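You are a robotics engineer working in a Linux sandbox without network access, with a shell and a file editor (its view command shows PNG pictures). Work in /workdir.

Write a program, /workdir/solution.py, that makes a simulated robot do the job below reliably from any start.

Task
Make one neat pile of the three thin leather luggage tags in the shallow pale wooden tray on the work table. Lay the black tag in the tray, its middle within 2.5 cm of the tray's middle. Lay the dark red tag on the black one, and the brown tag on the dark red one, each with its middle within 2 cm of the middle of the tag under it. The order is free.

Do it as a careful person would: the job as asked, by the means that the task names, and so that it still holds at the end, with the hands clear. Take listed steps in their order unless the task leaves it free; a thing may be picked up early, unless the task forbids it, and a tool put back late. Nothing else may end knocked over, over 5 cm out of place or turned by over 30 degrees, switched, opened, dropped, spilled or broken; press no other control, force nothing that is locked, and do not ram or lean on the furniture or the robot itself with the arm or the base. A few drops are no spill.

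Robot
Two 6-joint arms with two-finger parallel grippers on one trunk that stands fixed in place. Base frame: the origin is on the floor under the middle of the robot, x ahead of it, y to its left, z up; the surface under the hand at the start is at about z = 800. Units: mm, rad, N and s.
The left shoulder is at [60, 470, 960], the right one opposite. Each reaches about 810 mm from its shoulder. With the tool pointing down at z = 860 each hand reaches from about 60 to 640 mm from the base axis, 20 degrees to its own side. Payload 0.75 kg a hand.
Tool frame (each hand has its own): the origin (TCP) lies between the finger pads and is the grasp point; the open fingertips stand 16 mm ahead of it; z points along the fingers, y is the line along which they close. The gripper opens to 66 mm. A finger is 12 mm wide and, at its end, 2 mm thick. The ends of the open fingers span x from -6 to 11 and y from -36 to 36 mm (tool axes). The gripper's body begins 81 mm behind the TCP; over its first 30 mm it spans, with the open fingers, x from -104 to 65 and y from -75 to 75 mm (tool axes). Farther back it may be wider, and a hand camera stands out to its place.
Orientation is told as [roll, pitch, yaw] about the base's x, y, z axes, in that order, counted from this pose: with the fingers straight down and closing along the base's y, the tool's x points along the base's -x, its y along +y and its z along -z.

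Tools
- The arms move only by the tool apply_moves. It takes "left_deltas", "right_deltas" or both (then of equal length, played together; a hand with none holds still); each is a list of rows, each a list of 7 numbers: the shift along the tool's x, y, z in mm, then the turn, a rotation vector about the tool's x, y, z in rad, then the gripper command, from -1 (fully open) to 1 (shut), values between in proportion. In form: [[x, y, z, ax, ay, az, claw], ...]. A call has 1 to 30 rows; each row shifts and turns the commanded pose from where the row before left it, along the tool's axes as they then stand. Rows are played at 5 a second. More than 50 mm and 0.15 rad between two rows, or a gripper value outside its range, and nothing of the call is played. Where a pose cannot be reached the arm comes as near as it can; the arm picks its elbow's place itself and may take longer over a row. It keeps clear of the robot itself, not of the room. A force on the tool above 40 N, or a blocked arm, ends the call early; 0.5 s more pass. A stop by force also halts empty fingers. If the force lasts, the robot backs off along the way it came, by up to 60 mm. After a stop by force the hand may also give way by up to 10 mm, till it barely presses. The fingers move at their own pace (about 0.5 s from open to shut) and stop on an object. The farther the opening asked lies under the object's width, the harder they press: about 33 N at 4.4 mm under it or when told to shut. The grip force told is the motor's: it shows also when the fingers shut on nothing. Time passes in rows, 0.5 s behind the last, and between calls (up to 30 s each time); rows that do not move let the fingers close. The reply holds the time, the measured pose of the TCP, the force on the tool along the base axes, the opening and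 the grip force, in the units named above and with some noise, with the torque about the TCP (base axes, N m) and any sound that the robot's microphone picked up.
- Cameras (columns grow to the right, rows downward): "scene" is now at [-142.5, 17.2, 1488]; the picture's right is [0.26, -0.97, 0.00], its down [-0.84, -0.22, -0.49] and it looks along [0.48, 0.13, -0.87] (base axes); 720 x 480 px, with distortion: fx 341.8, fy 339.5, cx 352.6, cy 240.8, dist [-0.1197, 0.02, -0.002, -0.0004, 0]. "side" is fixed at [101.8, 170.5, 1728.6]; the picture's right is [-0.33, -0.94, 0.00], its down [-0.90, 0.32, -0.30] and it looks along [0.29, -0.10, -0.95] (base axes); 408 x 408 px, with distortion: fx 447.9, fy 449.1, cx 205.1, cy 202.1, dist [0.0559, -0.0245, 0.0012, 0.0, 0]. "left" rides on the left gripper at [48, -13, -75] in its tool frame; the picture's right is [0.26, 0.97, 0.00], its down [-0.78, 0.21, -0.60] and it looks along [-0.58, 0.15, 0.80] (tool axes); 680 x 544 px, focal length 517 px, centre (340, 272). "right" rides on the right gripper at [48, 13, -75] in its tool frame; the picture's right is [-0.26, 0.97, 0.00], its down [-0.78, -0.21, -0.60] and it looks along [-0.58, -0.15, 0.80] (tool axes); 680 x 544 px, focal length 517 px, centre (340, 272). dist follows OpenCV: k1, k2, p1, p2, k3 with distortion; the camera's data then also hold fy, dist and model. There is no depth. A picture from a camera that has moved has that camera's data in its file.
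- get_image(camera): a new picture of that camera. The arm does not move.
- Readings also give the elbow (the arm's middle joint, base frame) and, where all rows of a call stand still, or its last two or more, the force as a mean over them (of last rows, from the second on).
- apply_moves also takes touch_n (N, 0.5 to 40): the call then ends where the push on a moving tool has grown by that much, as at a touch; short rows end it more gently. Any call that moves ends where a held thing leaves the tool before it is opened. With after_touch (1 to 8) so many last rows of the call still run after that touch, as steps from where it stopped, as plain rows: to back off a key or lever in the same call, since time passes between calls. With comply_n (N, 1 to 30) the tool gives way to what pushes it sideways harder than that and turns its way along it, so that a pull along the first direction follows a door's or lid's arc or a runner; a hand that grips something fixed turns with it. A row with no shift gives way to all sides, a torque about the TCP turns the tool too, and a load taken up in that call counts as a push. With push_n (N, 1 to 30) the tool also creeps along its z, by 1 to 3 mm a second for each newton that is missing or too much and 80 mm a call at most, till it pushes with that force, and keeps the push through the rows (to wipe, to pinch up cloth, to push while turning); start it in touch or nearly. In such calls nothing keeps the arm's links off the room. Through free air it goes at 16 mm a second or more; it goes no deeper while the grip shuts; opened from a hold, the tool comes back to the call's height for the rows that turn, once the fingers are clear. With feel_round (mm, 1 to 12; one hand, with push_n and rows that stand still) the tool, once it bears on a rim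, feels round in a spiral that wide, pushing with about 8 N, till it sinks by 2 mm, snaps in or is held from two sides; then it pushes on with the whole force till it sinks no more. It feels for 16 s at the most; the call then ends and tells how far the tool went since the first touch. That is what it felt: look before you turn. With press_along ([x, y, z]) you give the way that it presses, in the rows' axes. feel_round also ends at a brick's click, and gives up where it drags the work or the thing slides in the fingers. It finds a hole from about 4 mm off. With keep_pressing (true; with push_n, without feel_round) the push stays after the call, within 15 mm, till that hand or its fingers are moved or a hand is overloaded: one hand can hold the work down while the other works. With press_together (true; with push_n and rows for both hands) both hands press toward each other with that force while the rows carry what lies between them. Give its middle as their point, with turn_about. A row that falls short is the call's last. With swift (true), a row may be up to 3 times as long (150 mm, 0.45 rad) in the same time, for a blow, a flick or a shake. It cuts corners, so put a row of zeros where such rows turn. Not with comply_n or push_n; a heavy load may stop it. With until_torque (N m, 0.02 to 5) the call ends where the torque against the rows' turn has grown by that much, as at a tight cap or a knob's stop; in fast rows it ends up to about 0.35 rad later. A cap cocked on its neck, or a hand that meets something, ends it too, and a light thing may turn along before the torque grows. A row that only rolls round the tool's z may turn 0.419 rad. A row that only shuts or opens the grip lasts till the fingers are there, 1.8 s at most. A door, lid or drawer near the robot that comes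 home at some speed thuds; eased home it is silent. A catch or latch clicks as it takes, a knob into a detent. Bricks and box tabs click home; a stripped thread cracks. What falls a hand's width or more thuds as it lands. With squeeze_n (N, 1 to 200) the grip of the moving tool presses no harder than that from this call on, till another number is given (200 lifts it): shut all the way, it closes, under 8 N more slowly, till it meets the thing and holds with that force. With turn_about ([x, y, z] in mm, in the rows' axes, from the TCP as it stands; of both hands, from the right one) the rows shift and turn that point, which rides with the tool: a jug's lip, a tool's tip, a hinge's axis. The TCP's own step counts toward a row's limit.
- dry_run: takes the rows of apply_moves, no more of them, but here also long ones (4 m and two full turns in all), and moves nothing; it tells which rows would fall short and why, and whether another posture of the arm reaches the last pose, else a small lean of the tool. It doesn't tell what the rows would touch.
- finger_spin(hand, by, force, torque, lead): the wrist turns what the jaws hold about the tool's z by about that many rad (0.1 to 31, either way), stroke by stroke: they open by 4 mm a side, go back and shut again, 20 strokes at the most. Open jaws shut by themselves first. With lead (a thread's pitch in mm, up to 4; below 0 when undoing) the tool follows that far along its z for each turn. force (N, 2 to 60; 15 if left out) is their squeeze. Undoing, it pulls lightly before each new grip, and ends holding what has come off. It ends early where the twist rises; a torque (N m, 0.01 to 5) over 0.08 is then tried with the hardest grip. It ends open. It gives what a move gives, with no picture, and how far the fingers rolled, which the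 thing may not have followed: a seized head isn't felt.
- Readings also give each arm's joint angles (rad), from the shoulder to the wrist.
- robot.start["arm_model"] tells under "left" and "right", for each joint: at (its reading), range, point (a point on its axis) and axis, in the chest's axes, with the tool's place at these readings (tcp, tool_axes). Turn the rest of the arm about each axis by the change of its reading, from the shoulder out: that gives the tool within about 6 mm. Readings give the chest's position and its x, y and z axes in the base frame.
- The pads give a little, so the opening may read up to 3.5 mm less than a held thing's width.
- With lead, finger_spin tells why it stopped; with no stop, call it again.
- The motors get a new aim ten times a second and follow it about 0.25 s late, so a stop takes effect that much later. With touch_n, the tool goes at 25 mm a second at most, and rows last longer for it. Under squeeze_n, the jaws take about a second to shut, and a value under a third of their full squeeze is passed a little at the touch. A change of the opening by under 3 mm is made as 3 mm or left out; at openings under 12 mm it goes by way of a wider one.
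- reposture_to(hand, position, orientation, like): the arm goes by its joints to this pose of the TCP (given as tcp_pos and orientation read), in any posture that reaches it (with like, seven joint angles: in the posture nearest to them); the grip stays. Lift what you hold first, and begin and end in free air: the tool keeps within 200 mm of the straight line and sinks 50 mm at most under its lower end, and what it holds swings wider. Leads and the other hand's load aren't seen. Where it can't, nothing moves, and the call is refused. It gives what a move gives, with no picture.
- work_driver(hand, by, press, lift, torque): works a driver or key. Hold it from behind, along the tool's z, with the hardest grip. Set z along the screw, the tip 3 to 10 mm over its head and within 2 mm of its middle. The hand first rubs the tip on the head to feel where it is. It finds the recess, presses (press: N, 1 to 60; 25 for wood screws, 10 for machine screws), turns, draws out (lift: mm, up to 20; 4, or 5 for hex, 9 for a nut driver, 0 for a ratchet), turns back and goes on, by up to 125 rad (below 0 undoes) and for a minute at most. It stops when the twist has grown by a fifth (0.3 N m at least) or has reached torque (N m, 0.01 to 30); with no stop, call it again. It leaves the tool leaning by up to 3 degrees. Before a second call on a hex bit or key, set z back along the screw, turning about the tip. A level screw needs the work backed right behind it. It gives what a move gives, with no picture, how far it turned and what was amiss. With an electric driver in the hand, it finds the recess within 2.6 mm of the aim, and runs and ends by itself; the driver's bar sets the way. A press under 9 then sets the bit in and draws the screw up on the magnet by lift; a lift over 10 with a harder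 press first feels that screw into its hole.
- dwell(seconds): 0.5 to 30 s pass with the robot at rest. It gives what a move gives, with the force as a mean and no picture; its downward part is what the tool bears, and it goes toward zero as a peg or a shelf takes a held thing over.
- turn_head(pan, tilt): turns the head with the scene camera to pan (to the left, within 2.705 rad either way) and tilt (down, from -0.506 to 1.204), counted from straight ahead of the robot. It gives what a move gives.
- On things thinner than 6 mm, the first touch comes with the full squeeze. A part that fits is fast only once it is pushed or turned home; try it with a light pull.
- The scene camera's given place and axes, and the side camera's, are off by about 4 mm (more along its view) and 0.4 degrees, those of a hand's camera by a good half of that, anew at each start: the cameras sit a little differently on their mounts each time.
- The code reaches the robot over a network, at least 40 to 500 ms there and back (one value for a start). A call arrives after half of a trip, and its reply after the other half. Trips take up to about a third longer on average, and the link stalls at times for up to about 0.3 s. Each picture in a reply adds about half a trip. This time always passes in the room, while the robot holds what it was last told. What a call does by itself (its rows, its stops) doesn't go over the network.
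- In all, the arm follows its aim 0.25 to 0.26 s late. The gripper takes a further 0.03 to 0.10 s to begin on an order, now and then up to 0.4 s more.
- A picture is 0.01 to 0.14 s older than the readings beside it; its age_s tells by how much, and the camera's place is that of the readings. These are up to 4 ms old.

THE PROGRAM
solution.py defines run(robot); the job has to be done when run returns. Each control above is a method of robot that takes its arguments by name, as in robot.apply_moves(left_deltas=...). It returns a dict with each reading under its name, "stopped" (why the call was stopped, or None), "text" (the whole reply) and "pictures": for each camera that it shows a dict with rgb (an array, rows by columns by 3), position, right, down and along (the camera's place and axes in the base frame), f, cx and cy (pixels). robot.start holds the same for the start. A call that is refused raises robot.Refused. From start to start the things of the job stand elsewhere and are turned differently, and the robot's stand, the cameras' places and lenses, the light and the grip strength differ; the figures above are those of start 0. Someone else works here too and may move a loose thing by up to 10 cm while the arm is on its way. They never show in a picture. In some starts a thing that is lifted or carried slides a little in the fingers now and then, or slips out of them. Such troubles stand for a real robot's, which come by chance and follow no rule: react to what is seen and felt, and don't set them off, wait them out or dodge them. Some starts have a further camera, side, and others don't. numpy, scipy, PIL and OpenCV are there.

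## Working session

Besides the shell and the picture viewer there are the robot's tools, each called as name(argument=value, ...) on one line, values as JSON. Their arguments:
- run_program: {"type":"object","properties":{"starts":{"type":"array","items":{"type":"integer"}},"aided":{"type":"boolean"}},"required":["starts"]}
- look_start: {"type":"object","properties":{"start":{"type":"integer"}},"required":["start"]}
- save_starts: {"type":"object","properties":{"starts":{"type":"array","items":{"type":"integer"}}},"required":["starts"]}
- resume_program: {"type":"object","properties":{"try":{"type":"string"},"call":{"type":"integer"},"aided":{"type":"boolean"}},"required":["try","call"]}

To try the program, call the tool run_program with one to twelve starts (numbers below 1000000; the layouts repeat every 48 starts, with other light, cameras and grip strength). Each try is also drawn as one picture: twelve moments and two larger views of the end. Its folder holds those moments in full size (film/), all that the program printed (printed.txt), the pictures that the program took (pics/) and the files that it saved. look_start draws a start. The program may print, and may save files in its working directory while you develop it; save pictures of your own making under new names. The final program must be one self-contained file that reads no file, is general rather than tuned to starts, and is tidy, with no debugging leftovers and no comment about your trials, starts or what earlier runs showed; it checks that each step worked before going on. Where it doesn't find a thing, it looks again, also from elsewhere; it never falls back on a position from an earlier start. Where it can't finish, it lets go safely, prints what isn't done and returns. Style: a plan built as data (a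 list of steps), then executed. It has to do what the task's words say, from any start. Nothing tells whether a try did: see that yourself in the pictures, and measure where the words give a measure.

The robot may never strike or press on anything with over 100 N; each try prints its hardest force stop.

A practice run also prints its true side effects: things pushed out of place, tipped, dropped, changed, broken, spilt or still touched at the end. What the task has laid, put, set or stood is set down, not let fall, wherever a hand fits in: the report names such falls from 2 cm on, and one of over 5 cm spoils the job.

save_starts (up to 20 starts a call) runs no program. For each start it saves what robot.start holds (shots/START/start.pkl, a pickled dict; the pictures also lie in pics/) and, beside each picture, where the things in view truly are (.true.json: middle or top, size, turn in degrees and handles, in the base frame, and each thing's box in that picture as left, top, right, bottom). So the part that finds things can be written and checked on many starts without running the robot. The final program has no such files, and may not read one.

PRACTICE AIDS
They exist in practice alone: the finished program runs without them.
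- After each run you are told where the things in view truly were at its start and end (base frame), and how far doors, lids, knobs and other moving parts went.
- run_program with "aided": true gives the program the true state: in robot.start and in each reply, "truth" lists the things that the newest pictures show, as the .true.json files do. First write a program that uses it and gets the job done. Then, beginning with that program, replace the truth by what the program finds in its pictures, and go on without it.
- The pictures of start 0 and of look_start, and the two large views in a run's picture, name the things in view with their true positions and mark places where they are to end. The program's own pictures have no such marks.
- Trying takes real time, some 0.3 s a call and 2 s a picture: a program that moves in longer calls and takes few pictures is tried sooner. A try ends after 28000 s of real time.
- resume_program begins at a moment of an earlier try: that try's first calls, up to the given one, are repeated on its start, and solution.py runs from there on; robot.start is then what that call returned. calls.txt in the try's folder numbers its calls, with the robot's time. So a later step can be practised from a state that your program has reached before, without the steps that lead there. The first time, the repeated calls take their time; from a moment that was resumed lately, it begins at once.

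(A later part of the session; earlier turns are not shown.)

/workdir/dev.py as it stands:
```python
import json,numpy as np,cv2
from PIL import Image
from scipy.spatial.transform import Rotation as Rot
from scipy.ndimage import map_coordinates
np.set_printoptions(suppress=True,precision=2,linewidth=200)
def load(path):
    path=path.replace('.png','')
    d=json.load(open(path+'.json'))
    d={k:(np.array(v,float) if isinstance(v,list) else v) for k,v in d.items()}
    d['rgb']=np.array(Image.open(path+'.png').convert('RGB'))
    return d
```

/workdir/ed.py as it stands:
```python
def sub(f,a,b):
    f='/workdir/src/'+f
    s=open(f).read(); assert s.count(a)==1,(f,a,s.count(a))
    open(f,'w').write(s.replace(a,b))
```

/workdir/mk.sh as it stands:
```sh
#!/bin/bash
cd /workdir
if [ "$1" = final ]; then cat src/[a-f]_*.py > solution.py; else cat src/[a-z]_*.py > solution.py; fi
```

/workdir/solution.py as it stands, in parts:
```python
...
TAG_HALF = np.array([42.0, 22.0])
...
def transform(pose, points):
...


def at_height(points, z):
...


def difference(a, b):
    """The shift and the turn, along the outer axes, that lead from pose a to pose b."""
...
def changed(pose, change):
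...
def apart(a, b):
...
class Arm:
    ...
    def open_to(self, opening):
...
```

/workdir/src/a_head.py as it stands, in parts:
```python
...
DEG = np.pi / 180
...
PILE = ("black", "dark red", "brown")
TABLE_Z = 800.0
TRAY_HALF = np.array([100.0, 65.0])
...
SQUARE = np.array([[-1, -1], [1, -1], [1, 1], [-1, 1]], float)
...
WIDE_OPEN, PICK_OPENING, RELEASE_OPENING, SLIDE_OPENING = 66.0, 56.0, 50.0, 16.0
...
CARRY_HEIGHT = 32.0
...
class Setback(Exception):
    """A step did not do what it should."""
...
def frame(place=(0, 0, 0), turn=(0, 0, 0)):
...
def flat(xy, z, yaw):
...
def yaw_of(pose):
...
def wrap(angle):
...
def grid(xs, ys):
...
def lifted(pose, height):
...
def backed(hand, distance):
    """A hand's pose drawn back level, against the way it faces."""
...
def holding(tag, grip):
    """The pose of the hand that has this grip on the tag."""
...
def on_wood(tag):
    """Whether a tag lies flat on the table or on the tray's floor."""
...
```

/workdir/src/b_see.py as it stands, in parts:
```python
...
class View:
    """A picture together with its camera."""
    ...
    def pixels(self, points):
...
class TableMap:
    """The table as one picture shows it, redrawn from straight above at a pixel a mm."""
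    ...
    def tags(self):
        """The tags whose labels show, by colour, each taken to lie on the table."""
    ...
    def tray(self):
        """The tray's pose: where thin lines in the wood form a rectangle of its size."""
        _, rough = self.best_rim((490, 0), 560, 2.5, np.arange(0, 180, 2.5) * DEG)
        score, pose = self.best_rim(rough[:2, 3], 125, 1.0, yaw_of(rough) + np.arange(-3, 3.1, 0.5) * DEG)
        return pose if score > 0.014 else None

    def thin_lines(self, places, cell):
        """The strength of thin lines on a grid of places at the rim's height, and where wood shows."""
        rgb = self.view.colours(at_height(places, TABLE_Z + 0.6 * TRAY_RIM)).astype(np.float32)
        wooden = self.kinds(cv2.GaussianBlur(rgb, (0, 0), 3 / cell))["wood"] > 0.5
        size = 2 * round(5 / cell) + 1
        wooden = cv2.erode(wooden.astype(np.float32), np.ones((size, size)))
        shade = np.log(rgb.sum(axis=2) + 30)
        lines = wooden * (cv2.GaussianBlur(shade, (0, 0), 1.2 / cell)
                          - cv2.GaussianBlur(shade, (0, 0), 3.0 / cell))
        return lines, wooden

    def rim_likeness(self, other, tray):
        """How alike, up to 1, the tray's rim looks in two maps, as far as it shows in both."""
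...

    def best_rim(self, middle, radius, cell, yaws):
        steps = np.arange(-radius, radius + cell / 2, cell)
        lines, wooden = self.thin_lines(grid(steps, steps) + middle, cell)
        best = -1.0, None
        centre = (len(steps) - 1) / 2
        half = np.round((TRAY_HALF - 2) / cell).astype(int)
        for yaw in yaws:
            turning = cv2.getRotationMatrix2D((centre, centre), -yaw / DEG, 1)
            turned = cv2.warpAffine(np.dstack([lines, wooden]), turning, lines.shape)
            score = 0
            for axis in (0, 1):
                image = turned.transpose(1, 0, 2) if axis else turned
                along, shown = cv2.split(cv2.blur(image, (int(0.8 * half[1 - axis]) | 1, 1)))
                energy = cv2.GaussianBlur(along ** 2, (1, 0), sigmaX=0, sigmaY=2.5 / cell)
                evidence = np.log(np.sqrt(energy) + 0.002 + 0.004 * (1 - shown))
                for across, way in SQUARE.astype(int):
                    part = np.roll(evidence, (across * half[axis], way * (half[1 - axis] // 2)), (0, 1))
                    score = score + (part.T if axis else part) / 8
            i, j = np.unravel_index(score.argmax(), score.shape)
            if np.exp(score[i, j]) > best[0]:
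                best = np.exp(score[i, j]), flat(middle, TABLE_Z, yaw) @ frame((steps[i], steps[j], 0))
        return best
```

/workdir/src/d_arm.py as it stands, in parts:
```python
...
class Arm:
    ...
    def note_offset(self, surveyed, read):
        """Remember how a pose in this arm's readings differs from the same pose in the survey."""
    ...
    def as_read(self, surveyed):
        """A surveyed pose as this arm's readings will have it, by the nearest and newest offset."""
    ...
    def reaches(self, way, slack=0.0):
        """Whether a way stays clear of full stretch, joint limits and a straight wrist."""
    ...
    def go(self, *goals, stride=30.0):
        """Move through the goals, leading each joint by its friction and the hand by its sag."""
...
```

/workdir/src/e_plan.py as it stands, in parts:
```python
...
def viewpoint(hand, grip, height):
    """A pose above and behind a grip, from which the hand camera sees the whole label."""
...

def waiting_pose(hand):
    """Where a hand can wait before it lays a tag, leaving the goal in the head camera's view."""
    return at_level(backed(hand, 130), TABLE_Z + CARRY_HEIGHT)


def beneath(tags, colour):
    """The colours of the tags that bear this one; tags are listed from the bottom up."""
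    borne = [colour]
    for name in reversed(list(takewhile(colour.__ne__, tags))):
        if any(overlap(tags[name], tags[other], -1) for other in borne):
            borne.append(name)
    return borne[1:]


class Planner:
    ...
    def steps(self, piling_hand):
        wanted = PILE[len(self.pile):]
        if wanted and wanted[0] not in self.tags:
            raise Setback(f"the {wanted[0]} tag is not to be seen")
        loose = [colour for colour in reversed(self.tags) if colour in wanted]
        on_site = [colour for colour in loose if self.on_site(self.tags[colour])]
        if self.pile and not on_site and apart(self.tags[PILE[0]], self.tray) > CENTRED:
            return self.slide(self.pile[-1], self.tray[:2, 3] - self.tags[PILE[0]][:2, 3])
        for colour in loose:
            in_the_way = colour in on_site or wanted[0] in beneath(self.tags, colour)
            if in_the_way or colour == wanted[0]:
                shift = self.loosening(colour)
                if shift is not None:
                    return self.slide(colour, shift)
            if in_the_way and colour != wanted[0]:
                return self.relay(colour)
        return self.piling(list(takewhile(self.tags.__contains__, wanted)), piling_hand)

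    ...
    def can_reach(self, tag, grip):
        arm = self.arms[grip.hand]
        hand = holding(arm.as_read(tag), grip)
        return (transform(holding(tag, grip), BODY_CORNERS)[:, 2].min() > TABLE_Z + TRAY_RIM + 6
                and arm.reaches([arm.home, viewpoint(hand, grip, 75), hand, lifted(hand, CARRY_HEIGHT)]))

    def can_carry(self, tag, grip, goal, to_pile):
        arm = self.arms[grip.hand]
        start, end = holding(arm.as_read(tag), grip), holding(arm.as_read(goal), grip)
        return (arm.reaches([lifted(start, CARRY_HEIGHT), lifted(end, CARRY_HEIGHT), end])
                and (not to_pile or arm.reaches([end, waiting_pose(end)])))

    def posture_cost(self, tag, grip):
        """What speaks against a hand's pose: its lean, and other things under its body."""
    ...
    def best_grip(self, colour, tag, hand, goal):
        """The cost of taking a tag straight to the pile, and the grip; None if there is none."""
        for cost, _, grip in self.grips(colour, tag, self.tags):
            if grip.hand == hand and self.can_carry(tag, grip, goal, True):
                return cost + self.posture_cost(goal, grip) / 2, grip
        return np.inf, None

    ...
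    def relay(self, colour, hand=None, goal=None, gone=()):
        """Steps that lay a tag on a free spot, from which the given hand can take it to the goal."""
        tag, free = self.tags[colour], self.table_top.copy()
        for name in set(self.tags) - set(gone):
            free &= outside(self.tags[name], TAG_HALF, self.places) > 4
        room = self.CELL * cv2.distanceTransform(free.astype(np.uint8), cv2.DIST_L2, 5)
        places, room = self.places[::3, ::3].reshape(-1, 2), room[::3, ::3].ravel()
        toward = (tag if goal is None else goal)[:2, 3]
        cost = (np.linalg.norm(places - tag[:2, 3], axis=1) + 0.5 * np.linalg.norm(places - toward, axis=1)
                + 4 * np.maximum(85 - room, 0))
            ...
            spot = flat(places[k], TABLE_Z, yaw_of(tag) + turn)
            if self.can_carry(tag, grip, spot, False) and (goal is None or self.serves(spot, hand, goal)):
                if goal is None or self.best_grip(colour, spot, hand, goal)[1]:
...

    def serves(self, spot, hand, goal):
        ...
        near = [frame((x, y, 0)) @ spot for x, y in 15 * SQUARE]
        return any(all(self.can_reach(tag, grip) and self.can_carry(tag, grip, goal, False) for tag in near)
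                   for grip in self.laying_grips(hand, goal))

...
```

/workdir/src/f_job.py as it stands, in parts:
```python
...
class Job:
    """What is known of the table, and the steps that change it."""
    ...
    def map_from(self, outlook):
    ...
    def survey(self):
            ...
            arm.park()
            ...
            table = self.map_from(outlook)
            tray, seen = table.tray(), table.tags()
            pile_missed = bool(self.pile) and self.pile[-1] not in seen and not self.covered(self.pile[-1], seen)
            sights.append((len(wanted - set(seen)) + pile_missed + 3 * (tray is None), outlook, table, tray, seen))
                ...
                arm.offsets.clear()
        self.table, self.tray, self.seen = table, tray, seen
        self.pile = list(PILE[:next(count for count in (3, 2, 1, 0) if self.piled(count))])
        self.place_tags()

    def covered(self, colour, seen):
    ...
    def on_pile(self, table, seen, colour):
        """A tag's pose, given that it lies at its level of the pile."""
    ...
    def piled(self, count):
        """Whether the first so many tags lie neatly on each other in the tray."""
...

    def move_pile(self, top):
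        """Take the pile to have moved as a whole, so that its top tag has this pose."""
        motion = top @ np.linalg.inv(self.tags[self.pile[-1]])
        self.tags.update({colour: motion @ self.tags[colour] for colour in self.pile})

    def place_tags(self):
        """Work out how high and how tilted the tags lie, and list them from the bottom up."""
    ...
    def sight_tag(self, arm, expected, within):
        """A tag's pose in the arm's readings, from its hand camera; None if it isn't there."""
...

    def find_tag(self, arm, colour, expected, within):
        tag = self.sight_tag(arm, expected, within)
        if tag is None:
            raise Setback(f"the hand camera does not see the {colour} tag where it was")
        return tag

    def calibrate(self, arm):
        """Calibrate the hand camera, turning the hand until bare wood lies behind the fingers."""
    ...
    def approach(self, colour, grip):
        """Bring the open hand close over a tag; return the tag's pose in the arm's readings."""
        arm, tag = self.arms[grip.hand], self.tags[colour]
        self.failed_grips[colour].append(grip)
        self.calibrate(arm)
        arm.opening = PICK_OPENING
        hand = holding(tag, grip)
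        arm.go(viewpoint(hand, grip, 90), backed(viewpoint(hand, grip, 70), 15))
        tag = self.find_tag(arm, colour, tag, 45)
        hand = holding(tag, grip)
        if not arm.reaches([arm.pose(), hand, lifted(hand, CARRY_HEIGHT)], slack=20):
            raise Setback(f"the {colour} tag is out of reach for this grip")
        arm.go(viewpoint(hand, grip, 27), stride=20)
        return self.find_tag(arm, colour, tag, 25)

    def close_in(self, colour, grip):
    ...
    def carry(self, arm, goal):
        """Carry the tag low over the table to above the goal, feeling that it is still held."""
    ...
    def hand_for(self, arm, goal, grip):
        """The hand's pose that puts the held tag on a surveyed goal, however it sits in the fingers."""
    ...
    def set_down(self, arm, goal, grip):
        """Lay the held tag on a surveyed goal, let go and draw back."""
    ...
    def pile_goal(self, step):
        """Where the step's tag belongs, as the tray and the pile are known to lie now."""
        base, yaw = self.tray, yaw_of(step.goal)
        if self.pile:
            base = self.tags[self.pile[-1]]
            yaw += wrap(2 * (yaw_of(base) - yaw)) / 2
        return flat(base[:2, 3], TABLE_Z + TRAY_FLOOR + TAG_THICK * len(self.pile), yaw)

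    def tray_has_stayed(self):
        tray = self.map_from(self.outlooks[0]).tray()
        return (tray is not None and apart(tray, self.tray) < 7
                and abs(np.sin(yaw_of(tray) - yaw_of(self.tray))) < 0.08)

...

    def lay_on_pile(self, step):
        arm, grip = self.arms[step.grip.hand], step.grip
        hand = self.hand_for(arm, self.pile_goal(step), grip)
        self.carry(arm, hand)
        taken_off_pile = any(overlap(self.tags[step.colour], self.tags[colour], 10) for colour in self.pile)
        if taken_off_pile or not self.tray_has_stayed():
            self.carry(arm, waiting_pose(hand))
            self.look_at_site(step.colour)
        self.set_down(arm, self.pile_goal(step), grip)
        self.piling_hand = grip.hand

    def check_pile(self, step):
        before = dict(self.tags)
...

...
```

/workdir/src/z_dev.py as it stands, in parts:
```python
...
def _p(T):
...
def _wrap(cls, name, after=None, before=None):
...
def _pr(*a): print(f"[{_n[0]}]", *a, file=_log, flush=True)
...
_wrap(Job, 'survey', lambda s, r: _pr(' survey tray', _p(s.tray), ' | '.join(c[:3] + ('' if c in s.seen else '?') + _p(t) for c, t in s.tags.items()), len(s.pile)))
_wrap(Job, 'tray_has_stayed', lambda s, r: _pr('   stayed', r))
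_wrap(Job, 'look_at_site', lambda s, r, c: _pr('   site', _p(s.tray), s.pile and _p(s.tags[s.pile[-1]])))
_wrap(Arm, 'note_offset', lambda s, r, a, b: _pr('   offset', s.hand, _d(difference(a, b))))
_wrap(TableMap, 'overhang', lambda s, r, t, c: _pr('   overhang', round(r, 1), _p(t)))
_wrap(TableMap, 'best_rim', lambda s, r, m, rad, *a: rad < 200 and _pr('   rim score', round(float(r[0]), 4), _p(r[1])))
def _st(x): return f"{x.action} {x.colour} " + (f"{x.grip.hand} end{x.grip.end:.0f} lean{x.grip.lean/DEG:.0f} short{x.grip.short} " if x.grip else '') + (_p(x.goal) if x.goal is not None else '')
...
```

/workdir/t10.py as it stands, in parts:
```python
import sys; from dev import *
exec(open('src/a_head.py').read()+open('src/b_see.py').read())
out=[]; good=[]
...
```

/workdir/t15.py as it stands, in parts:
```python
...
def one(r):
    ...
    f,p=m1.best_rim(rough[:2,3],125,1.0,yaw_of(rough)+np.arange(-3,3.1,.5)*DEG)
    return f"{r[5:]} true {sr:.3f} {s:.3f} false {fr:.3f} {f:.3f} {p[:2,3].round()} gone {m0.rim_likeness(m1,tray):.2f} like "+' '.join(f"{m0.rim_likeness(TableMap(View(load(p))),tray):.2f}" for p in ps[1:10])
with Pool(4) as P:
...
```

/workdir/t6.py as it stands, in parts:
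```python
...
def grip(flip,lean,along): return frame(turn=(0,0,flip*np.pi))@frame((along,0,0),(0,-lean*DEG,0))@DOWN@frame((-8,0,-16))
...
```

```bash
cd /workdir && python - <<'E'
from ed import sub
f='b_see.py'
s=open('src/'+f).read()
a=s.index('    def best_rim(')
s=s[:a]+'''    def best_rim(self, middle, radius, cell, yaws):
        """The best place for the rim: how clearly, up to 1, all its sides show, and its pose."""
        steps = np.arange(-radius, radius + cell / 2, cell)
        lines, wooden = self.thin_lines(grid(steps, steps) + middle, cell)
        centre = (len(steps) - 1) / 2
        half = np.round((TRAY_HALF - 2) / cell).astype(int)
        found = []
        for yaw in yaws:
            turning = cv2.getRotationMatrix2D((centre, centre), -yaw / DEG, 1)
            turned = cv2.warpAffine(np.dstack([lines, lines ** 2, wooden]), turning, lines.shape)
            means = 0
            for axis, order in enumerate([(0, 1, 2), (1, 0, 2)]):
                length = int(0.8 * half[1 - axis]) | 1
                along, power, shown = cv2.split(cv2.blur(turned.transpose(order), (length, 1)))
                straight, power = (cv2.GaussianBlur(image, (1, 0), sigmaX=0, sigmaY=2.5 / cell)
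                                   for image in (along ** 2, power))
                strength = np.sqrt(straight) + 0.002 + 0.004 * (1 - shown)
                clearness = straight / (power + 0.015 ** 2) + 0.02 + 0.15 * (1 - shown)
                evidence = np.dstack([np.log(strength), 1 / clearness])
                for shift in SQUARE.astype(int) * (half[axis], half[1 - axis] // 2):
                    means = means + np.roll(evidence, shift, (0, 1)).transpose(order) / 8
            score = np.exp(means[..., 0]) / means[..., 1]
            i, j = np.unravel_index(score.argmax(), score.shape)
            pose = flat(middle, TABLE_Z, yaw) @ frame((steps[i], steps[j], 0))
            found.append((score[i, j], 1 / means[i, j, 1], pose))
        return max(found, key=itemgetter(0))[1:]


'''
open('src/'+f,'w').write(s)
sub(f,'''        score, pose = self.best_rim(rough[:2, 3], 125, 1.0, yaw_of(rough) + np.arange(-3, 3.1, 0.5) * DEG)
        return pose if score > 0.014 else None
''','''        yaws = yaw_of(rough) + np.arange(-3, 3.1, 0.5) * DEG
        clearness, pose = self.best_rim(rough[:2, 3], 125, 1.0, yaws)
        return pose if clearness > 0.25 else None
''')

f='f_job.py'
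s=open('src/'+f).read()
a=s.index('    def tray_has_stayed'); b=s.index('    def check_pile')
s=s[:a]+'''    def lay_on_pile(self, step):
        arm, goal = self.arms[step.grip.hand], self.pile_goal(step)
        self.carry(arm, self.hand_for(arm, goal, step.grip))
        if self.table.rim_likeness(self.map_from(self.outlooks[0]), self.tray) < 0.35:
            raise Setback("the tray has been moved")
        self.set_down(arm, goal, step.grip)
        self.piling_hand = step.grip.hand

'''+s[b:]
open('src/'+f,'w').write(s)
sub(f,'''        self.table, self.tray, self.seen = table, tray, seen
        self.pile = list(PILE[:next(count for count in (3, 2, 1, 0) if self.piled(count))])
        self.place_tags()
''','''        if self.pile:
            self.move_pile(self.tray, tray)
        if self.pile and self.pile[-1] in seen:
            self.move_pile(self.tags[self.pile[-1]], self.on_pile(table, seen, self.pile[-1]))
        self.table, self.tray, self.seen = table, tray, seen
        self.pile = list(PILE[:next(count for count in (3, 2, 1, 0) if self.piled(count))])
        self.place_tags()
''')
sub(f,'''    def move_pile(self, top):
        """Take the pile to have moved as a whole, so that its top tag has this pose."""
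        motion = top @ np.linalg.inv(self.tags[self.pile[-1]])
        self.tags.update({colour: motion @ self.tags[colour] for colour in self.pile})
''','''    def move_pile(self, before, now):
        """Take the pile to have moved as a whole, like an oblong thing that had and has these poses."""
        turn = wrap(2 * (yaw_of(now) - yaw_of(before))) / 2
        motion = flat(now[:2, 3], 0, turn) @ flat(-before[:2, 3], 0, 0)
        self.tags.update({colour: motion @ self.tags[colour] for colour in self.pile})
''')
sub(f,'''        arm, tag = self.arms[grip.hand], self.tags[colour]
        self.failed_grips[colour].append(grip)
        self.calibrate(arm)
        arm.opening = PICK_OPENING
        hand = holding(tag, grip)
        arm.go(viewpoint(hand, grip, 90), backed(viewpoint(hand, grip, 70), 15))
        tag = self.find_tag(arm, colour, tag, 45)
        hand = holding(tag, grip)
''','''        arm = self.arms[grip.hand]
        self.failed_grips[colour].append(grip)
        self.calibrate(arm)
        arm.opening = PICK_OPENING
        tag = arm.as_read(self.tags[colour])
        hand = holding(tag, grip)
        arm.go(viewpoint(hand, grip, 90), backed(viewpoint(hand, grip, 70), 15))
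        tag = self.find_tag(arm, colour, tag, 45, sidesteps=(20, -40))
        if not arm.offsets and on_wood(self.tags[colour]):
            arm.note_offset(self.tags[colour], tag)
        hand = holding(tag, grip)
''')
sub(f,'''        return self.find_tag(arm, colour, tag, 25)
''','''        return self.find_tag(arm, colour, tag, 25, sidesteps=(8, -16))
''')
sub(f,'''    def find_tag(self, arm, colour, expected, within):
        tag = self.sight_tag(arm, expected, within)
        if tag is None:
            raise Setback(f"the hand camera does not see the {colour} tag where it was")
        return tag
''','''    def find_tag(self, arm, colour, expected, within, sidesteps=()):
        """Sight a tag, stepping aside to look again in case a finger hides its label."""
        for sidestep in (0, *sidesteps):
            if sidestep:
                arm.go(arm.pose() @ frame((0, sidestep, 0)))
            tag = self.sight_tag(arm, expected, within)
            if tag is not None:
                return tag
        raise Setback(f"the hand camera does not see the {colour} tag where it was")
''')
f='e_plan.py'
s=open('src/'+f).read()
a=s.index('def waiting_pose'); b=s.index('def beneath')
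s=s[:a]+s[b:]
s=s.replace(', goal, True)',', goal)').replace(', goal, False)',', goal)').replace(', spot, False)',', spot)')
open('src/'+f,'w').write(s)
sub(f,'grip, goal, to_pile):','grip, goal):')
sub(f,'''        return (arm.reaches([lifted(start, CARRY_HEIGHT), lifted(end, CARRY_HEIGHT), end])
                and (not to_pile or arm.reaches([end, waiting_pose(end)])))
''','''        return arm.reaches([lifted(start, CARRY_HEIGHT), lifted(end, CARRY_HEIGHT), end])
''')
sub(f,'if in_the_way and colour != wanted[0]:','if in_the_way and (self.pile or colour != wanted[0]):')
f='z_dev.py'
sub(f,"_wrap(Job, 'tray_has_stayed', lambda s, r: _pr('   stayed', r))","_wrap(TableMap, 'rim_likeness', lambda s, r, *a: _pr('   likeness', round(r, 2)))")
sub(f,"_wrap(Job, 'look_at_site', lambda s, r, c: _pr('   site', _p(s.tray), s.pile and _p(s.tags[s.pile[-1]])))\n","")
E
./mk.sh; sed -i 's/ps\[1:10\]/ps[1:2]/; s/return f"{r\[5:\]} true/return f"{r[5:]} {tray[:2,3].round()} true/' t15.py; time python t15.py; for r in runs/00[89]_* runs/010_*; do grep -m1 -o "survey tray [^]]*" $r/log.txt | cut -c13-27; done | tr '\n' ' '
```

```text
008_start11 [587. -22.] true 0.490 0.593 false 0.291 0.297 [974. 335.] gone 0.04 like 1.00
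008_start3 [441.  68.] true 0.853 0.856 false 0.217 0.220 [ 551. -532.] gone -0.00 like 0.98
008_start7 [468. 108.] true 0.659 0.833 false 0.308 0.305 [888. 399.] gone 0.01 like 0.99
008_start8 [556. -36.] true 0.583 0.697 false 0.232 0.214 [ 442. -587.] gone 0.04 like 0.92
009_start1 [558.  64.] true 0.463 0.658 false 0.214 0.180 [631. 501.] gone -0.06 like 0.97
009_start10 [474.  47.] true 0.725 0.756 false 0.233 0.232 [144. 507.] gone 0.01 like 0.94
009_start11 [587. -22.] true 0.384 0.457 false 0.259 0.267 [974. 335.] gone -0.00 like 0.98
009_start13 [618. -34.] true 0.583 0.761 false 0.233 0.212 [ 486. -598.] gone 0.06 like 0.96
009_start15 [602. -57.] true 0.650 0.775 false 0.238 0.231 [ 840. -350.] gone 0.04 like 0.95
009_start5 [472. -28.] true 0.502 0.648 false 0.264 0.262 [ 784. -408.] gone 0.03 like 0.97
009_start6 [567. -20.] true 0.777 0.899 false 0.305 0.351 [995. 356.] gone 0.03 like 0.98
009_start9 [537.  83.] true 0.512 0.636 false 0.216 0.215 [ 380. -544.] gone -0.01 like 0.94
010_start1 [559.  64.] true 0.560 0.664 false 0.222 0.185 [631. 500.] gone -0.07 like 0.98
010_start12 [570. 182.] true 0.562 0.663 false 0.204 0.192 [771. 173.] gone -0.00 like 0.97
010_start14 [ 536. -123.] true 0.621 0.721 false 0.242 0.222 [198. 520.] gone 0.03 like 0.95
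010_start16 [570. -29.] true 0.764 0.905 false 0.313 0.317 [891. 395.] gone 0.00 like 0.99
010_start17 [509.  80.] true 0.295 0.327 false 0.271 0.275 [926. 340.] gone 0.05 like 0.94
010_start18 [594. -60.] true 0.773 0.759 false 0.256 0.254 [ 915. -416.] gone -0.01 like 0.98
010_start19 [473. -98.] true 0.458 0.529 false 0.227 0.228 [ 149. -260.] gone 0.00 like 0.99
010_start4 [587. 102.] true 0.577 0.712 false 0.281 0.323 [1002.  348.] gone 0.02 like 0.97
[587.4 -22.1 80 [440.   67.5 80 [468.4 107.9 80 [557.6 -36.6 80 [552.8  66.8 80 [468.5  47.5 80 [586.6 -21.3 80 [618.4 -33.9 80 [602.5 -56.8 80 [471.6 -28.6 80 [566.9 -19.6 80 [535.4  82.6 80 [552.8  66.7 80 [570.  183.6 80 [ 536.  -122.1  [570.2 -29.1 80 [507.9  80.8 80 [594. -60. 800. [472.4 -97.3 80 [586.1 103.4 80 
real	0m36.104s
user	1m6.212s
sys	0m1.601s
```

```bash
cd /workdir && python - <<'E'
from ed import sub
f='b_see.py'
s=open('src/'+f).read()
a=s.index('    def best_rim(')
s=s[:a]+'''    def best_rim(self, middle, radius, cell, yaws, rating):
        """The best mean rating that eight pieces of the rim get near a place, and the pose."""
        steps = np.arange(-radius, radius + cell / 2, cell)
        lines, wooden = self.thin_lines(grid(steps, steps) + middle, cell)
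        too_far = np.linalg.norm(grid(steps, steps), axis=-1) > radius - TRAY_HALF[0] - 10
        centre = (len(steps) - 1) / 2
        half = np.round((TRAY_HALF - 2) / cell).astype(int)
        found = []
        for yaw in yaws:
            turning = cv2.getRotationMatrix2D((centre, centre), -yaw / DEG, 1)
            turned = cv2.warpAffine(np.dstack([lines, lines ** 2, wooden]), turning, lines.shape)
            score = np.where(too_far, -np.inf, 0)
            for axis in (0, 1):
                image = turned.transpose(1, 0, 2) if axis else turned
                along, power, shown = cv2.split(cv2.blur(image, (int(0.8 * half[1 - axis]) | 1, 1)))
                straight, power = (cv2.GaussianBlur(layer, (1, 0), sigmaX=0, sigmaY=2.5 / cell)
                                   for layer in (along ** 2, power))
                ratings = rating(straight, power, 1 - shown)
                for shift in SQUARE.astype(int) * (half[axis], half[1 - axis] // 2):
                    piece = np.roll(ratings, shift, (0, 1))
                    score += (piece.T if axis else piece) / 8
            i, j = np.unravel_index(score.argmax(), score.shape)
            found.append((score[i, j], flat(middle, TABLE_Z, yaw) @ frame((steps[i], steps[j], 0))))
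        return max(found, key=itemgetter(0))


'''
a=s.index('        _, rough = self.best_rim'); b=s.index('    def thin_lines')
s=s[:a]+'''        def clearness(straight, power, hidden):
            return -1 / (straight / (power + 0.015 ** 2) + 0.02 + 0.1 * hidden)

        def strength(straight, _, hidden):
            return np.log(np.sqrt(straight) + 0.002 + 0.004 * hidden)

        score, rough = self.best_rim((400, 0), 560, 2.5, np.arange(0, 180, 2.5) * DEG, clearness)
        if score < -4.6:
            return None
        yaws = yaw_of(rough) + np.arange(-4, 4.1, 0.5) * DEG
        return self.best_rim(rough[:2, 3], 130, 1.0, yaws, strength)[1]

'''+s[b:]
open('src/'+f,'w').write(s)
sub('z_dev.py',"rad < 200 and","rad > 200 and")
E
./mk.sh; cat > t15.py <<'E'
import glob,re,sys
from dev import load
from solution import *
from multiprocessing import Pool
f0=TableMap.best_rim
def f1(s,*a):
    r=f0(s,*a)
    if a[1]>200: s.rough=r
    return r
TableMap.best_rim=f1
def one(r):
    cv2.setNumThreads(1)
    p0=r+'/pics/005_scene.png'
    m0=TableMap(View(load(p0))); tray=m0.tray()
    d=load(p0); v=View(d); poly=v.pixels(transform(tray,at_height(SQUARE*(TRAY_HALF+15),6))).astype(np.int32)
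    mask=cv2.fillPoly(np.zeros(d['rgb'].shape[:2],np.uint8),[poly],1); d['rgb']=cv2.inpaint(d['rgb'],mask,3,cv2.INPAINT_TELEA)
    m1=TableMap(View(d)); m1.tray()
    d=load(p0); poly=v.pixels(transform(tray@frame((-96,0,0),(0,0,1.3)),at_height(SQUARE*TAG_HALF,12))).astype(np.int32)
    cv2.fillPoly(d['rgb'],[poly],(50,50,50)); m2=TableMap(View(d)); m2.tray()
    return f"{r[5:]} {tray[:2,3].round()} true {m0.rough[0]:.1f} covered {m2.rough[0]:.1f} {apart(m2.rough[1],tray):.0f} false {m1.rough[0]:.1f} {m1.rough[1][:2,3].round()}"
with Pool(4) as P:
    for l in P.map(one,sorted(sum((glob.glob(f'runs/{a}_*') for a in sys.argv[1:]),[]))): print(l)
E
python t15.py 008 009 010
```

```text
008_start11 [587. -22.] true -2.0 covered -3.5 5 false -6.0 [ 238. -202.]
008_start3 [440.  68.] true -1.2 covered -2.5 8 false -5.9 [ 200. -140.]
008_start7 [468. 107.] true -1.5 covered -2.7 8 false -5.8 [150. -57.]
008_start8 [557. -37.] true -1.7 covered -3.0 3 false -6.0 [152.  20.]
009_start1 [553.  67.] true -1.8 covered -3.1 2 false -5.9 [ 202. -132.]
009_start10 [469.  47.] true -1.4 covered -2.7 3 false -5.7 [145. 253.]
009_start11 [586. -21.] true -2.4 covered -3.3 8 false -6.0 [ 238. -180.]
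009_start13 [618. -34.] true -1.6 covered -2.9 2 false -5.8 [ 252. -235.]
009_start15 [603. -57.] true -1.5 covered -2.7 1 false -5.8 [192. -90.]
009_start5 [472. -28.] true -2.4 covered -3.3 3 false -5.9 [ 145. -155.]
009_start6 [567. -19.] true -1.3 covered -2.5 1 false -5.1 [715. 320.]
009_start9 [535.  82.] true -1.9 covered -3.2 1 false -5.9 [ 197. -310.]
010_start1 [553.  67.] true -1.8 covered -3.3 2 false -6.0 [ 202. -142.]
010_start12 [569. 183.] true -1.8 covered -2.9 2 false -6.0 [ 255. -150.]
010_start14 [ 535. -122.] true -1.6 covered -2.9 2 false -5.8 [200.  10.]
010_start16 [569. -29.] true -1.3 covered -2.6 3 false -5.3 [642. 360.]
010_start17 [508.  80.] true -3.2 covered -4.6 5 false -6.0 [689. 173.]
010_start18 [594. -61.] true -1.3 covered -2.4 7 false -5.9 [ 260. -170.]
010_start19 [473. -97.] true -2.2 covered -3.4 8 false -6.0 [ 150. -217.]
010_start4 [587. 103.] true -1.6 covered -2.7 6 false -5.9 [250. 110.]
```

```bash
cd /workdir && python - <<'E'
from ed import sub
sub('b_see.py','score < -4.6','score < -4.8')
sub('f_job.py','''            tray, seen = table.tray(), table.tags()
            pile_missed''','''            unmoved = self.table and table.rim_likeness(self.table, self.tray) > 0.9
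            tray, seen = self.tray if unmoved else table.tray(), table.tags()
            pile_missed''')
E
cat > drop.py <<'E'


# ---- practice only: let tags fall on purpose near the tray, to exercise the recovery
_lay = Job.lay_on_pile
def _dropping(self, step):
    if not hasattr(self, '_rng'):
        self._rng = np.random.default_rng(int(abs(self.tray[0, 3] * 131 + self.tray[1, 3] * 17)) + SEED)
        self._left = {c: int(self._rng.random() < 0.75) for c in PILE}
    if not self._left[step.colour]:
        return _lay(self, step)
    self._left[step.colour] -= 1
    arm = self.arms[step.grip.hand]
    hand = self.hand_for(arm, self.pile_goal(step), step.grip)
    change = difference(hand, arm.pose())
    short = self._rng.uniform(10, 115)
    self.carry(arm, changed(hand, change * min(1, short / np.linalg.norm(change[:2]))))
    arm.open_to(PICK_OPENING)
    raise Setback(f"PRACTICE DROP of {step.colour}, {short:.0f} mm short")
Job.lay_on_pile = _dropping
E
cat > mk.sh <<'E'
#!/bin/bash
cd /workdir
if [ "$1" = final ]; then cat src/[a-f]_*.py > solution.py; else cat src/[a-z]_*.py > solution.py; fi
if [ "$1" = drop ]; then cat drop.py >> solution.py; echo "SEED = ${2:-0}" >> solution.py; fi
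E
./mk.sh drop; python t7.py | wc -l
```

```text
20
```

run_program(starts=[48,51,58,62], aided=true)

```text
start 48: the program ran to its end; ended at 335 s after 302 calls; force stops 0; side effects: none; picture: runs/011_start48/film.png
truly, at the start (base frame, mm): leather luggage tag middle [289.0, 129.0, 802.0], turned 180.0 degrees; leather tag tray middle [516.0, 116.0, 806.0], turned -95.0 degrees; leather luggage tag middle [518.0, -72.0, 802.0], turned 180.0 degrees; leather luggage tag middle [455.0, 328.0, 802.0], turned 180.0 degrees; rechargeable battery middle [650.0, 270.0, 817.0], turned -92.0 degrees; rechargeable battery middle [650.0, 350.0, 817.0], turned -96.0 degrees; battery tray middle [680.0, 310.0, 808.0], turned -90.0 degrees; rechargeable battery middle [650.0, 443.0, 817.0], turned -88.0 degrees; work table middle drawer middle [472.0, 450.0, 694.0], slid to 0.0 (shut 0.0, open 323.0); work table right drawer middle [472.0, -125.0, 694.0], slid to 0.0 (shut 0.0, open 323.0); battery tester test button middle [695.0, 88.0, 830.0], slid to -0.0 (shut 0.0, open 3.0); spare battery dish middle [680.0, 443.0, 808.0], turned -90.0 degrees; battery tester middle [710.0, 120.0, 822.0], turned -84.0 degrees; battery tester bay contact spring middle [735.0, 147.0, 838.0], slid to -0.0 (shut 0.0, open 3.0); wool ball middle [630.0, -268.0, 839.0], turned -150.0 degrees; rechargeable battery middle [710.0, 443.0, 817.0], turned -84.0 degrees
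truly, at the end (base frame, mm): leather luggage tag middle [512.0, 115.0, 806.0], turned -174.0 degrees; leather tag tray middle [516.0, 116.0, 806.0], turned -95.0 degrees; leather luggage tag middle [508.0, 113.0, 811.0], turned -174.0 degrees; leather luggage tag middle [510.0, 116.0, 816.0], turned -176.0 degrees; work table middle drawer middle [472.0, 450.0, 694.0], slid to 0.0 (shut 0.0, open 323.0); wool ball middle [630.0, -268.0, 839.0], turned -150.0 degrees; rechargeable battery middle [650.0, 443.0, 817.0], turned -88.0 degrees; rechargeable battery middle [650.0, 350.0, 817.0], turned -96.0 degrees; rechargeable battery middle [650.0, 270.0, 817.0], turned -92.0 degrees; thimble middle [660.0, 515.0, 815.0], turned -90.0 degrees; spare battery dish middle [680.0, 443.0, 808.0], turned -90.0 degrees; battery tray middle [680.0, 310.0, 808.0], turned -90.0 degrees; flower brooch middle [660.0, 575.0, 809.0], turned -90.0 degrees; rechargeable battery middle [710.0, 443.0, 817.0], turned -84.0 degrees; jewellery tray middle [660.0, 580.0, 806.0], turned -90.0 degrees; work table right drawer middle [472.0, -125.0, 694.0], slid to 0.0 (shut 0.0, open 323.0)
truly, parts that move: work table middle drawer slides from 0 (shut) to 323 (open) mm: 0 at the start, 0 to 0 on the way, 0 at the end; work table right drawer slides from 0 (shut) to 323 (open) mm: 0 at the start, 0 to 0 on the way, 0 at the end; battery tester test button slides from 0 (shut) to 3 (open) mm: -0 at the start, -0 to -0 on the way, -0 at the end; battery tester bay contact spring slides from 0 (shut) to 3 (open) mm: -0 at the start, -0 to -0 on the way, -0 at the end; camping lantern switch slides from 0 (shut) to 24 (open) mm: 0 at the start, 0 to 0 on the way, 0 at the end
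Setback: PRACTICE DROP of black, 113 mm short.
Setback: PRACTICE DROP of dark red, 54 mm short.
Setback: PRACTICE DROP of brown, 70 mm short.
The three tags are piled in the tray.

start 51: the program ran to its end; ended at 374 s after 266 calls; force stops 0; side effects: leather luggage tag was let fall 2 cm into its place; picture: runs/011_start51/film.png
truly, at the start (base frame, mm): leather luggage tag middle [338.0, 70.0, 802.0], turned 180.0 degrees; leather tag tray middle [442.0, 70.0, 806.0], turned 90.0 degrees; leather luggage tag middle [344.0, -221.0, 802.0], turned 180.0 degrees; leather luggage tag middle [319.0, 329.0, 802.0], turned 180.0 degrees; work table right drawer middle [472.0, -75.0, 694.0], slid to 0.0 (shut 0.0, open 323.0); wool ball middle [562.0, -300.0, 839.0], turned -150.0 degrees; battery tester test button middle [695.0, 138.0, 830.0], slid to -0.0 (shut 0.0, open 3.0); rechargeable battery middle [650.0, 320.0, 817.0], turned -92.0 degrees; battery tester middle [710.0, 170.0, 822.0], turned -84.0 degrees
truly, at the end (base frame, mm): leather luggage tag middle [425.0, 70.0, 806.0], turned 179.0 degrees; leather tag tray middle [442.0, 70.0, 806.0], turned 90.0 degrees; leather luggage tag middle [425.0, 69.0, 811.0], turned -180.0 degrees; leather luggage tag middle [431.0, 72.0, 816.0], turned -179.0 degrees; wool ball middle [562.0, -300.0, 839.0], turned -150.0 degrees; work table middle drawer middle [472.0, 500.0, 694.0], slid to 0.0 (shut 0.0, open 323.0); rechargeable battery middle [650.0, 400.0, 817.0], turned -96.0 degrees; rechargeable battery middle [650.0, 320.0, 817.0], turned -92.0 degrees; rechargeable battery middle [650.0, 493.0, 817.0], turned -88.0 degrees; battery tray middle [680.0, 360.0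, 808.0], turned -90.0 degrees; spare battery dish middle [680.0, 493.0, 808.0], turned -90.0 degrees; thimble middle [660.0, 565.0, 815.0], turned -90.0 degrees; rechargeable battery middle [710.0, 493.0, 817.0], turned -84.0 degrees; flower brooch middle [660.0, 625.0, 809.0], turned -90.0 degrees; jewellery tray middle [660.0, 630.0, 806.0], turned -90.0 degrees
truly, parts that move: work table right drawer slides from 0 (shut) to 323 (open) mm: 0 at the start, 0 to 0 on the way, 0 at the end; battery tester test button slides from 0 (shut) to 3 (open) mm: -0 at the start, -0 to -0 on the way, -0 at the end; work table middle drawer slides from 0 (shut) to 323 (open) mm: 0 at the start, 0 to 0 on the way, 0 at the end; battery tester bay contact spring slides from 0 (shut) to 3 (open) mm: -0 at the start, -0 to -0 on the way, -0 at the end
Setback: PRACTICE DROP of black, 12 mm short.
Setback: PRACTICE DROP of dark red, 72 mm short.
Setback: PRACTICE DROP of brown, 44 mm short.
The three tags are piled in the tray.

start 58: the program ran to its end; ended at 235 s after 208 calls; force stops 0; side effects: none; picture: runs/011_start58/film.png
truly, at the start (base frame, mm): leather luggage tag middle [292.0, -179.0, 802.0], turned 180.0 degrees; leather tag tray middle [477.0, 40.0, 806.0], turned -88.0 degrees; leather luggage tag middle [460.0, -265.0, 802.0], turned 180.0 degrees; leather luggage tag middle [263.0, 142.0, 802.0], turned 180.0 degrees; wool ball middle [580.0, -410.0, 839.0], turned -150.0 degrees; work table right drawer middle [422.0, -125.0, 694.0], slid to 0.0 (shut 0.0, open 323.0); wool winder crank middle [745.0, -474.0, 874.0], turned to 0.0 degrees (shut 0.0, open 360.0); battery tester test button middle [645.0, 88.0, 830.0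], slid to -0.0 (shut 0.0, open 3.0); wool winder spindle middle [823.0, -385.0, 885.0], turned to 0.0 degrees (shut 0.0, open 360.0)
truly, at the end (base frame, mm): leather luggage tag middle [480.0, 49.0, 806.0], turned 161.0 degrees; leather tag tray middle [479.0, 42.0, 806.0], turned -89.0 degrees; leather luggage tag middle [482.0, 50.0, 811.0], turned 161.0 degrees; leather luggage tag middle [481.0, 47.0, 816.0], turned 161.0 degrees; wool ball middle [580.0, -410.0, 839.0], turned -150.0 degrees; work table middle drawer middle [422.0, 450.0, 694.0], slid to 0.0 (shut 0.0, open 323.0); rechargeable battery middle [600.0, 443.0, 817.0], turned -88.0 degrees; rechargeable battery middle [600.0, 350.0, 817.0], turned -96.0 degrees; rechargeable battery middle [600.0, 270.0, 817.0], turned -92.0 degrees; thimble middle [610.0, 515.0, 815.0], turned -90.0 degrees; spare battery dish middle [630.0, 443.0, 808.0], turned -90.0 degrees; battery tray middle [630.0, 310.0, 808.0], turned -90.0 degrees; rechargeable battery middle [660.0, 443.0, 817.0], turned -84.0 degrees; flower brooch middle [610.0, 575.0, 809.0], turned -90.0 degrees; jewellery tray middle [610.0, 580.0, 806.0], turned -90.0 degrees; work table right drawer middle [422.0, -125.0, 694.0], slid to 0.0 (shut 0.0, open 323.0)
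truly, parts that move: work table right drawer slides from 0 (shut) to 323 (open) mm: 0 at the start, 0 to 0 on the way, 0 at the end; wool winder crank turns from 0 (shut) to 360 (open) degrees: 0 at the start, 0 to 0 on the way, 0 at the end; battery tester test button slides from 0 (shut) to 3 (open) mm: -0 at the start, -0 to -0 on the way, -0 at the end; wool winder spindle turns from 0 (shut) to 360 (open) degrees: 0 at the start, 0 to 0 on the way, 0 at the end; work table middle drawer slides from 0 (shut) to 323 (open) mm: 0 at the start, 0 to 0 on the way, 0 at the end; battery tester bay contact spring slides from 0 (shut) to 3 (open) mm: -0 at the start, -0 to -0 on the way, -0 at the end
Setback: PRACTICE DROP of black, 98 mm short.
Setback: the hand camera does not see the black tag where it was.
Setback: PRACTICE DROP of brown, 106 mm short.
The three tags are piled in the tray.

start 62: the program ran to its end; ended at 494 s after 371 calls; force stops 0; side effects: none; picture: runs/011_start62/film.png
truly, at the start (base frame, mm): leather luggage tag middle [371.0, -13.0, 802.0], turned 180.0 degrees; leather tag tray middle [538.0, -117.0, 806.0], turned -14.0 degrees; leather luggage tag middle [395.0, -266.0, 802.0], turned 180.0 degrees; leather luggage tag middle [360.0, 138.0, 802.0], turned 180.0 degrees; wool ball middle [592.0, -400.0, 839.0], turned -150.0 degrees; work table right drawer middle [472.0, -175.0, 694.0], slid to 0.0 (shut 0.0, open 323.0); battery tester test button middle [695.0, 38.0, 830.0], slid to -0.0 (shut 0.0, open 3.0); rechargeable battery middle [650.0, 220.0, 817.0], turned -92.0 degrees; battery tester middle [710.0, 70.0, 822.0], turned -84.0 degrees; battery tester bay contact spring middle [735.0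, 97.0, 838.0], slid to -0.0 (shut 0.0, open 3.0); wool winder crank middle [795.0, -524.0, 874.0], turned to 0.0 degrees (shut 0.0, open 360.0); rechargeable battery middle [650.0, 300.0, 817.0], turned -96.0 degrees; battery tray middle [680.0, 260.0, 808.0], turned -90.0 degrees
truly, at the end (base frame, mm): leather luggage tag middle [548.0, -121.0, 806.0], turned 75.0 degrees; leather tag tray middle [552.0, -126.0, 806.0], turned -17.0 degrees; leather luggage tag middle [545.0, -123.0, 811.0], turned 75.0 degrees; leather luggage tag middle [546.0, -120.0, 816.0], turned 76.0 degrees; wool ball middle [592.0, -400.0, 839.0], turned -150.0 degrees; work table middle drawer middle [472.0, 400.0, 694.0], slid to 0.0 (shut 0.0, open 323.0); rechargeable battery middle [650.0, 393.0, 817.0], turned -88.0 degrees; rechargeable battery middle [650.0, 300.0, 817.0], turned -96.0 degrees; thimble middle [660.0, 465.0, 815.0], turned -90.0 degrees; spare battery dish middle [680.0, 393.0, 808.0], turned -90.0 degrees; flower brooch middle [660.0, 525.0, 809.0], turned -90.0 degrees; jewellery tray middle [660.0, 530.0, 806.0], turned -90.0 degrees; work table right drawer middle [472.0, -175.0, 694.0], slid to 0.0 (shut 0.0, open 323.0); rechargeable battery middle [650.0, 220.0, 817.0], turned -92.0 degrees; rechargeable battery middle [710.0, 393.0, 817.0], turned -84.0 degrees; baby's bangle middle [660.0, 585.0, 808.0], turned -90.0 degrees
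truly, parts that move: work table right drawer slides from 0 (shut) to 323 (open) mm: 0 at the start, 0 to 0 on the way, 0 at the end; battery tester test button slides from 0 (shut) to 3 (open) mm: -0 at the start, -0 to -0 on the way, -0 at the end; battery tester bay contact spring slides from 0 (shut) to 3 (open) mm: -0 at the start, -0 to -0 on the way, -0 at the end; wool winder crank turns from 0 (shut) to 360 (open) degrees: 0 at the start, 0 to 0 on the way, 0 at the end; work table middle drawer slides from 0 (shut) to 323 (open) mm: 0 at the start, 0 to 0 on the way, 0 at the end; eyelet press lever turns from 0 (shut) to 55 (open) degrees: -0 at the start, -0 to -0 on the way, -0 at the end
Setback: PRACTICE DROP of dark red, 104 mm short.
Setback: the hand camera does not see the brown tag where it was.
Setback: PRACTICE DROP of brown, 108 mm short.
Setback: the brown tag did not slide.
Setback: the brown tag did not slide.
Setback: the brown tag did not slide.
The three tags are piled in the tray.
```

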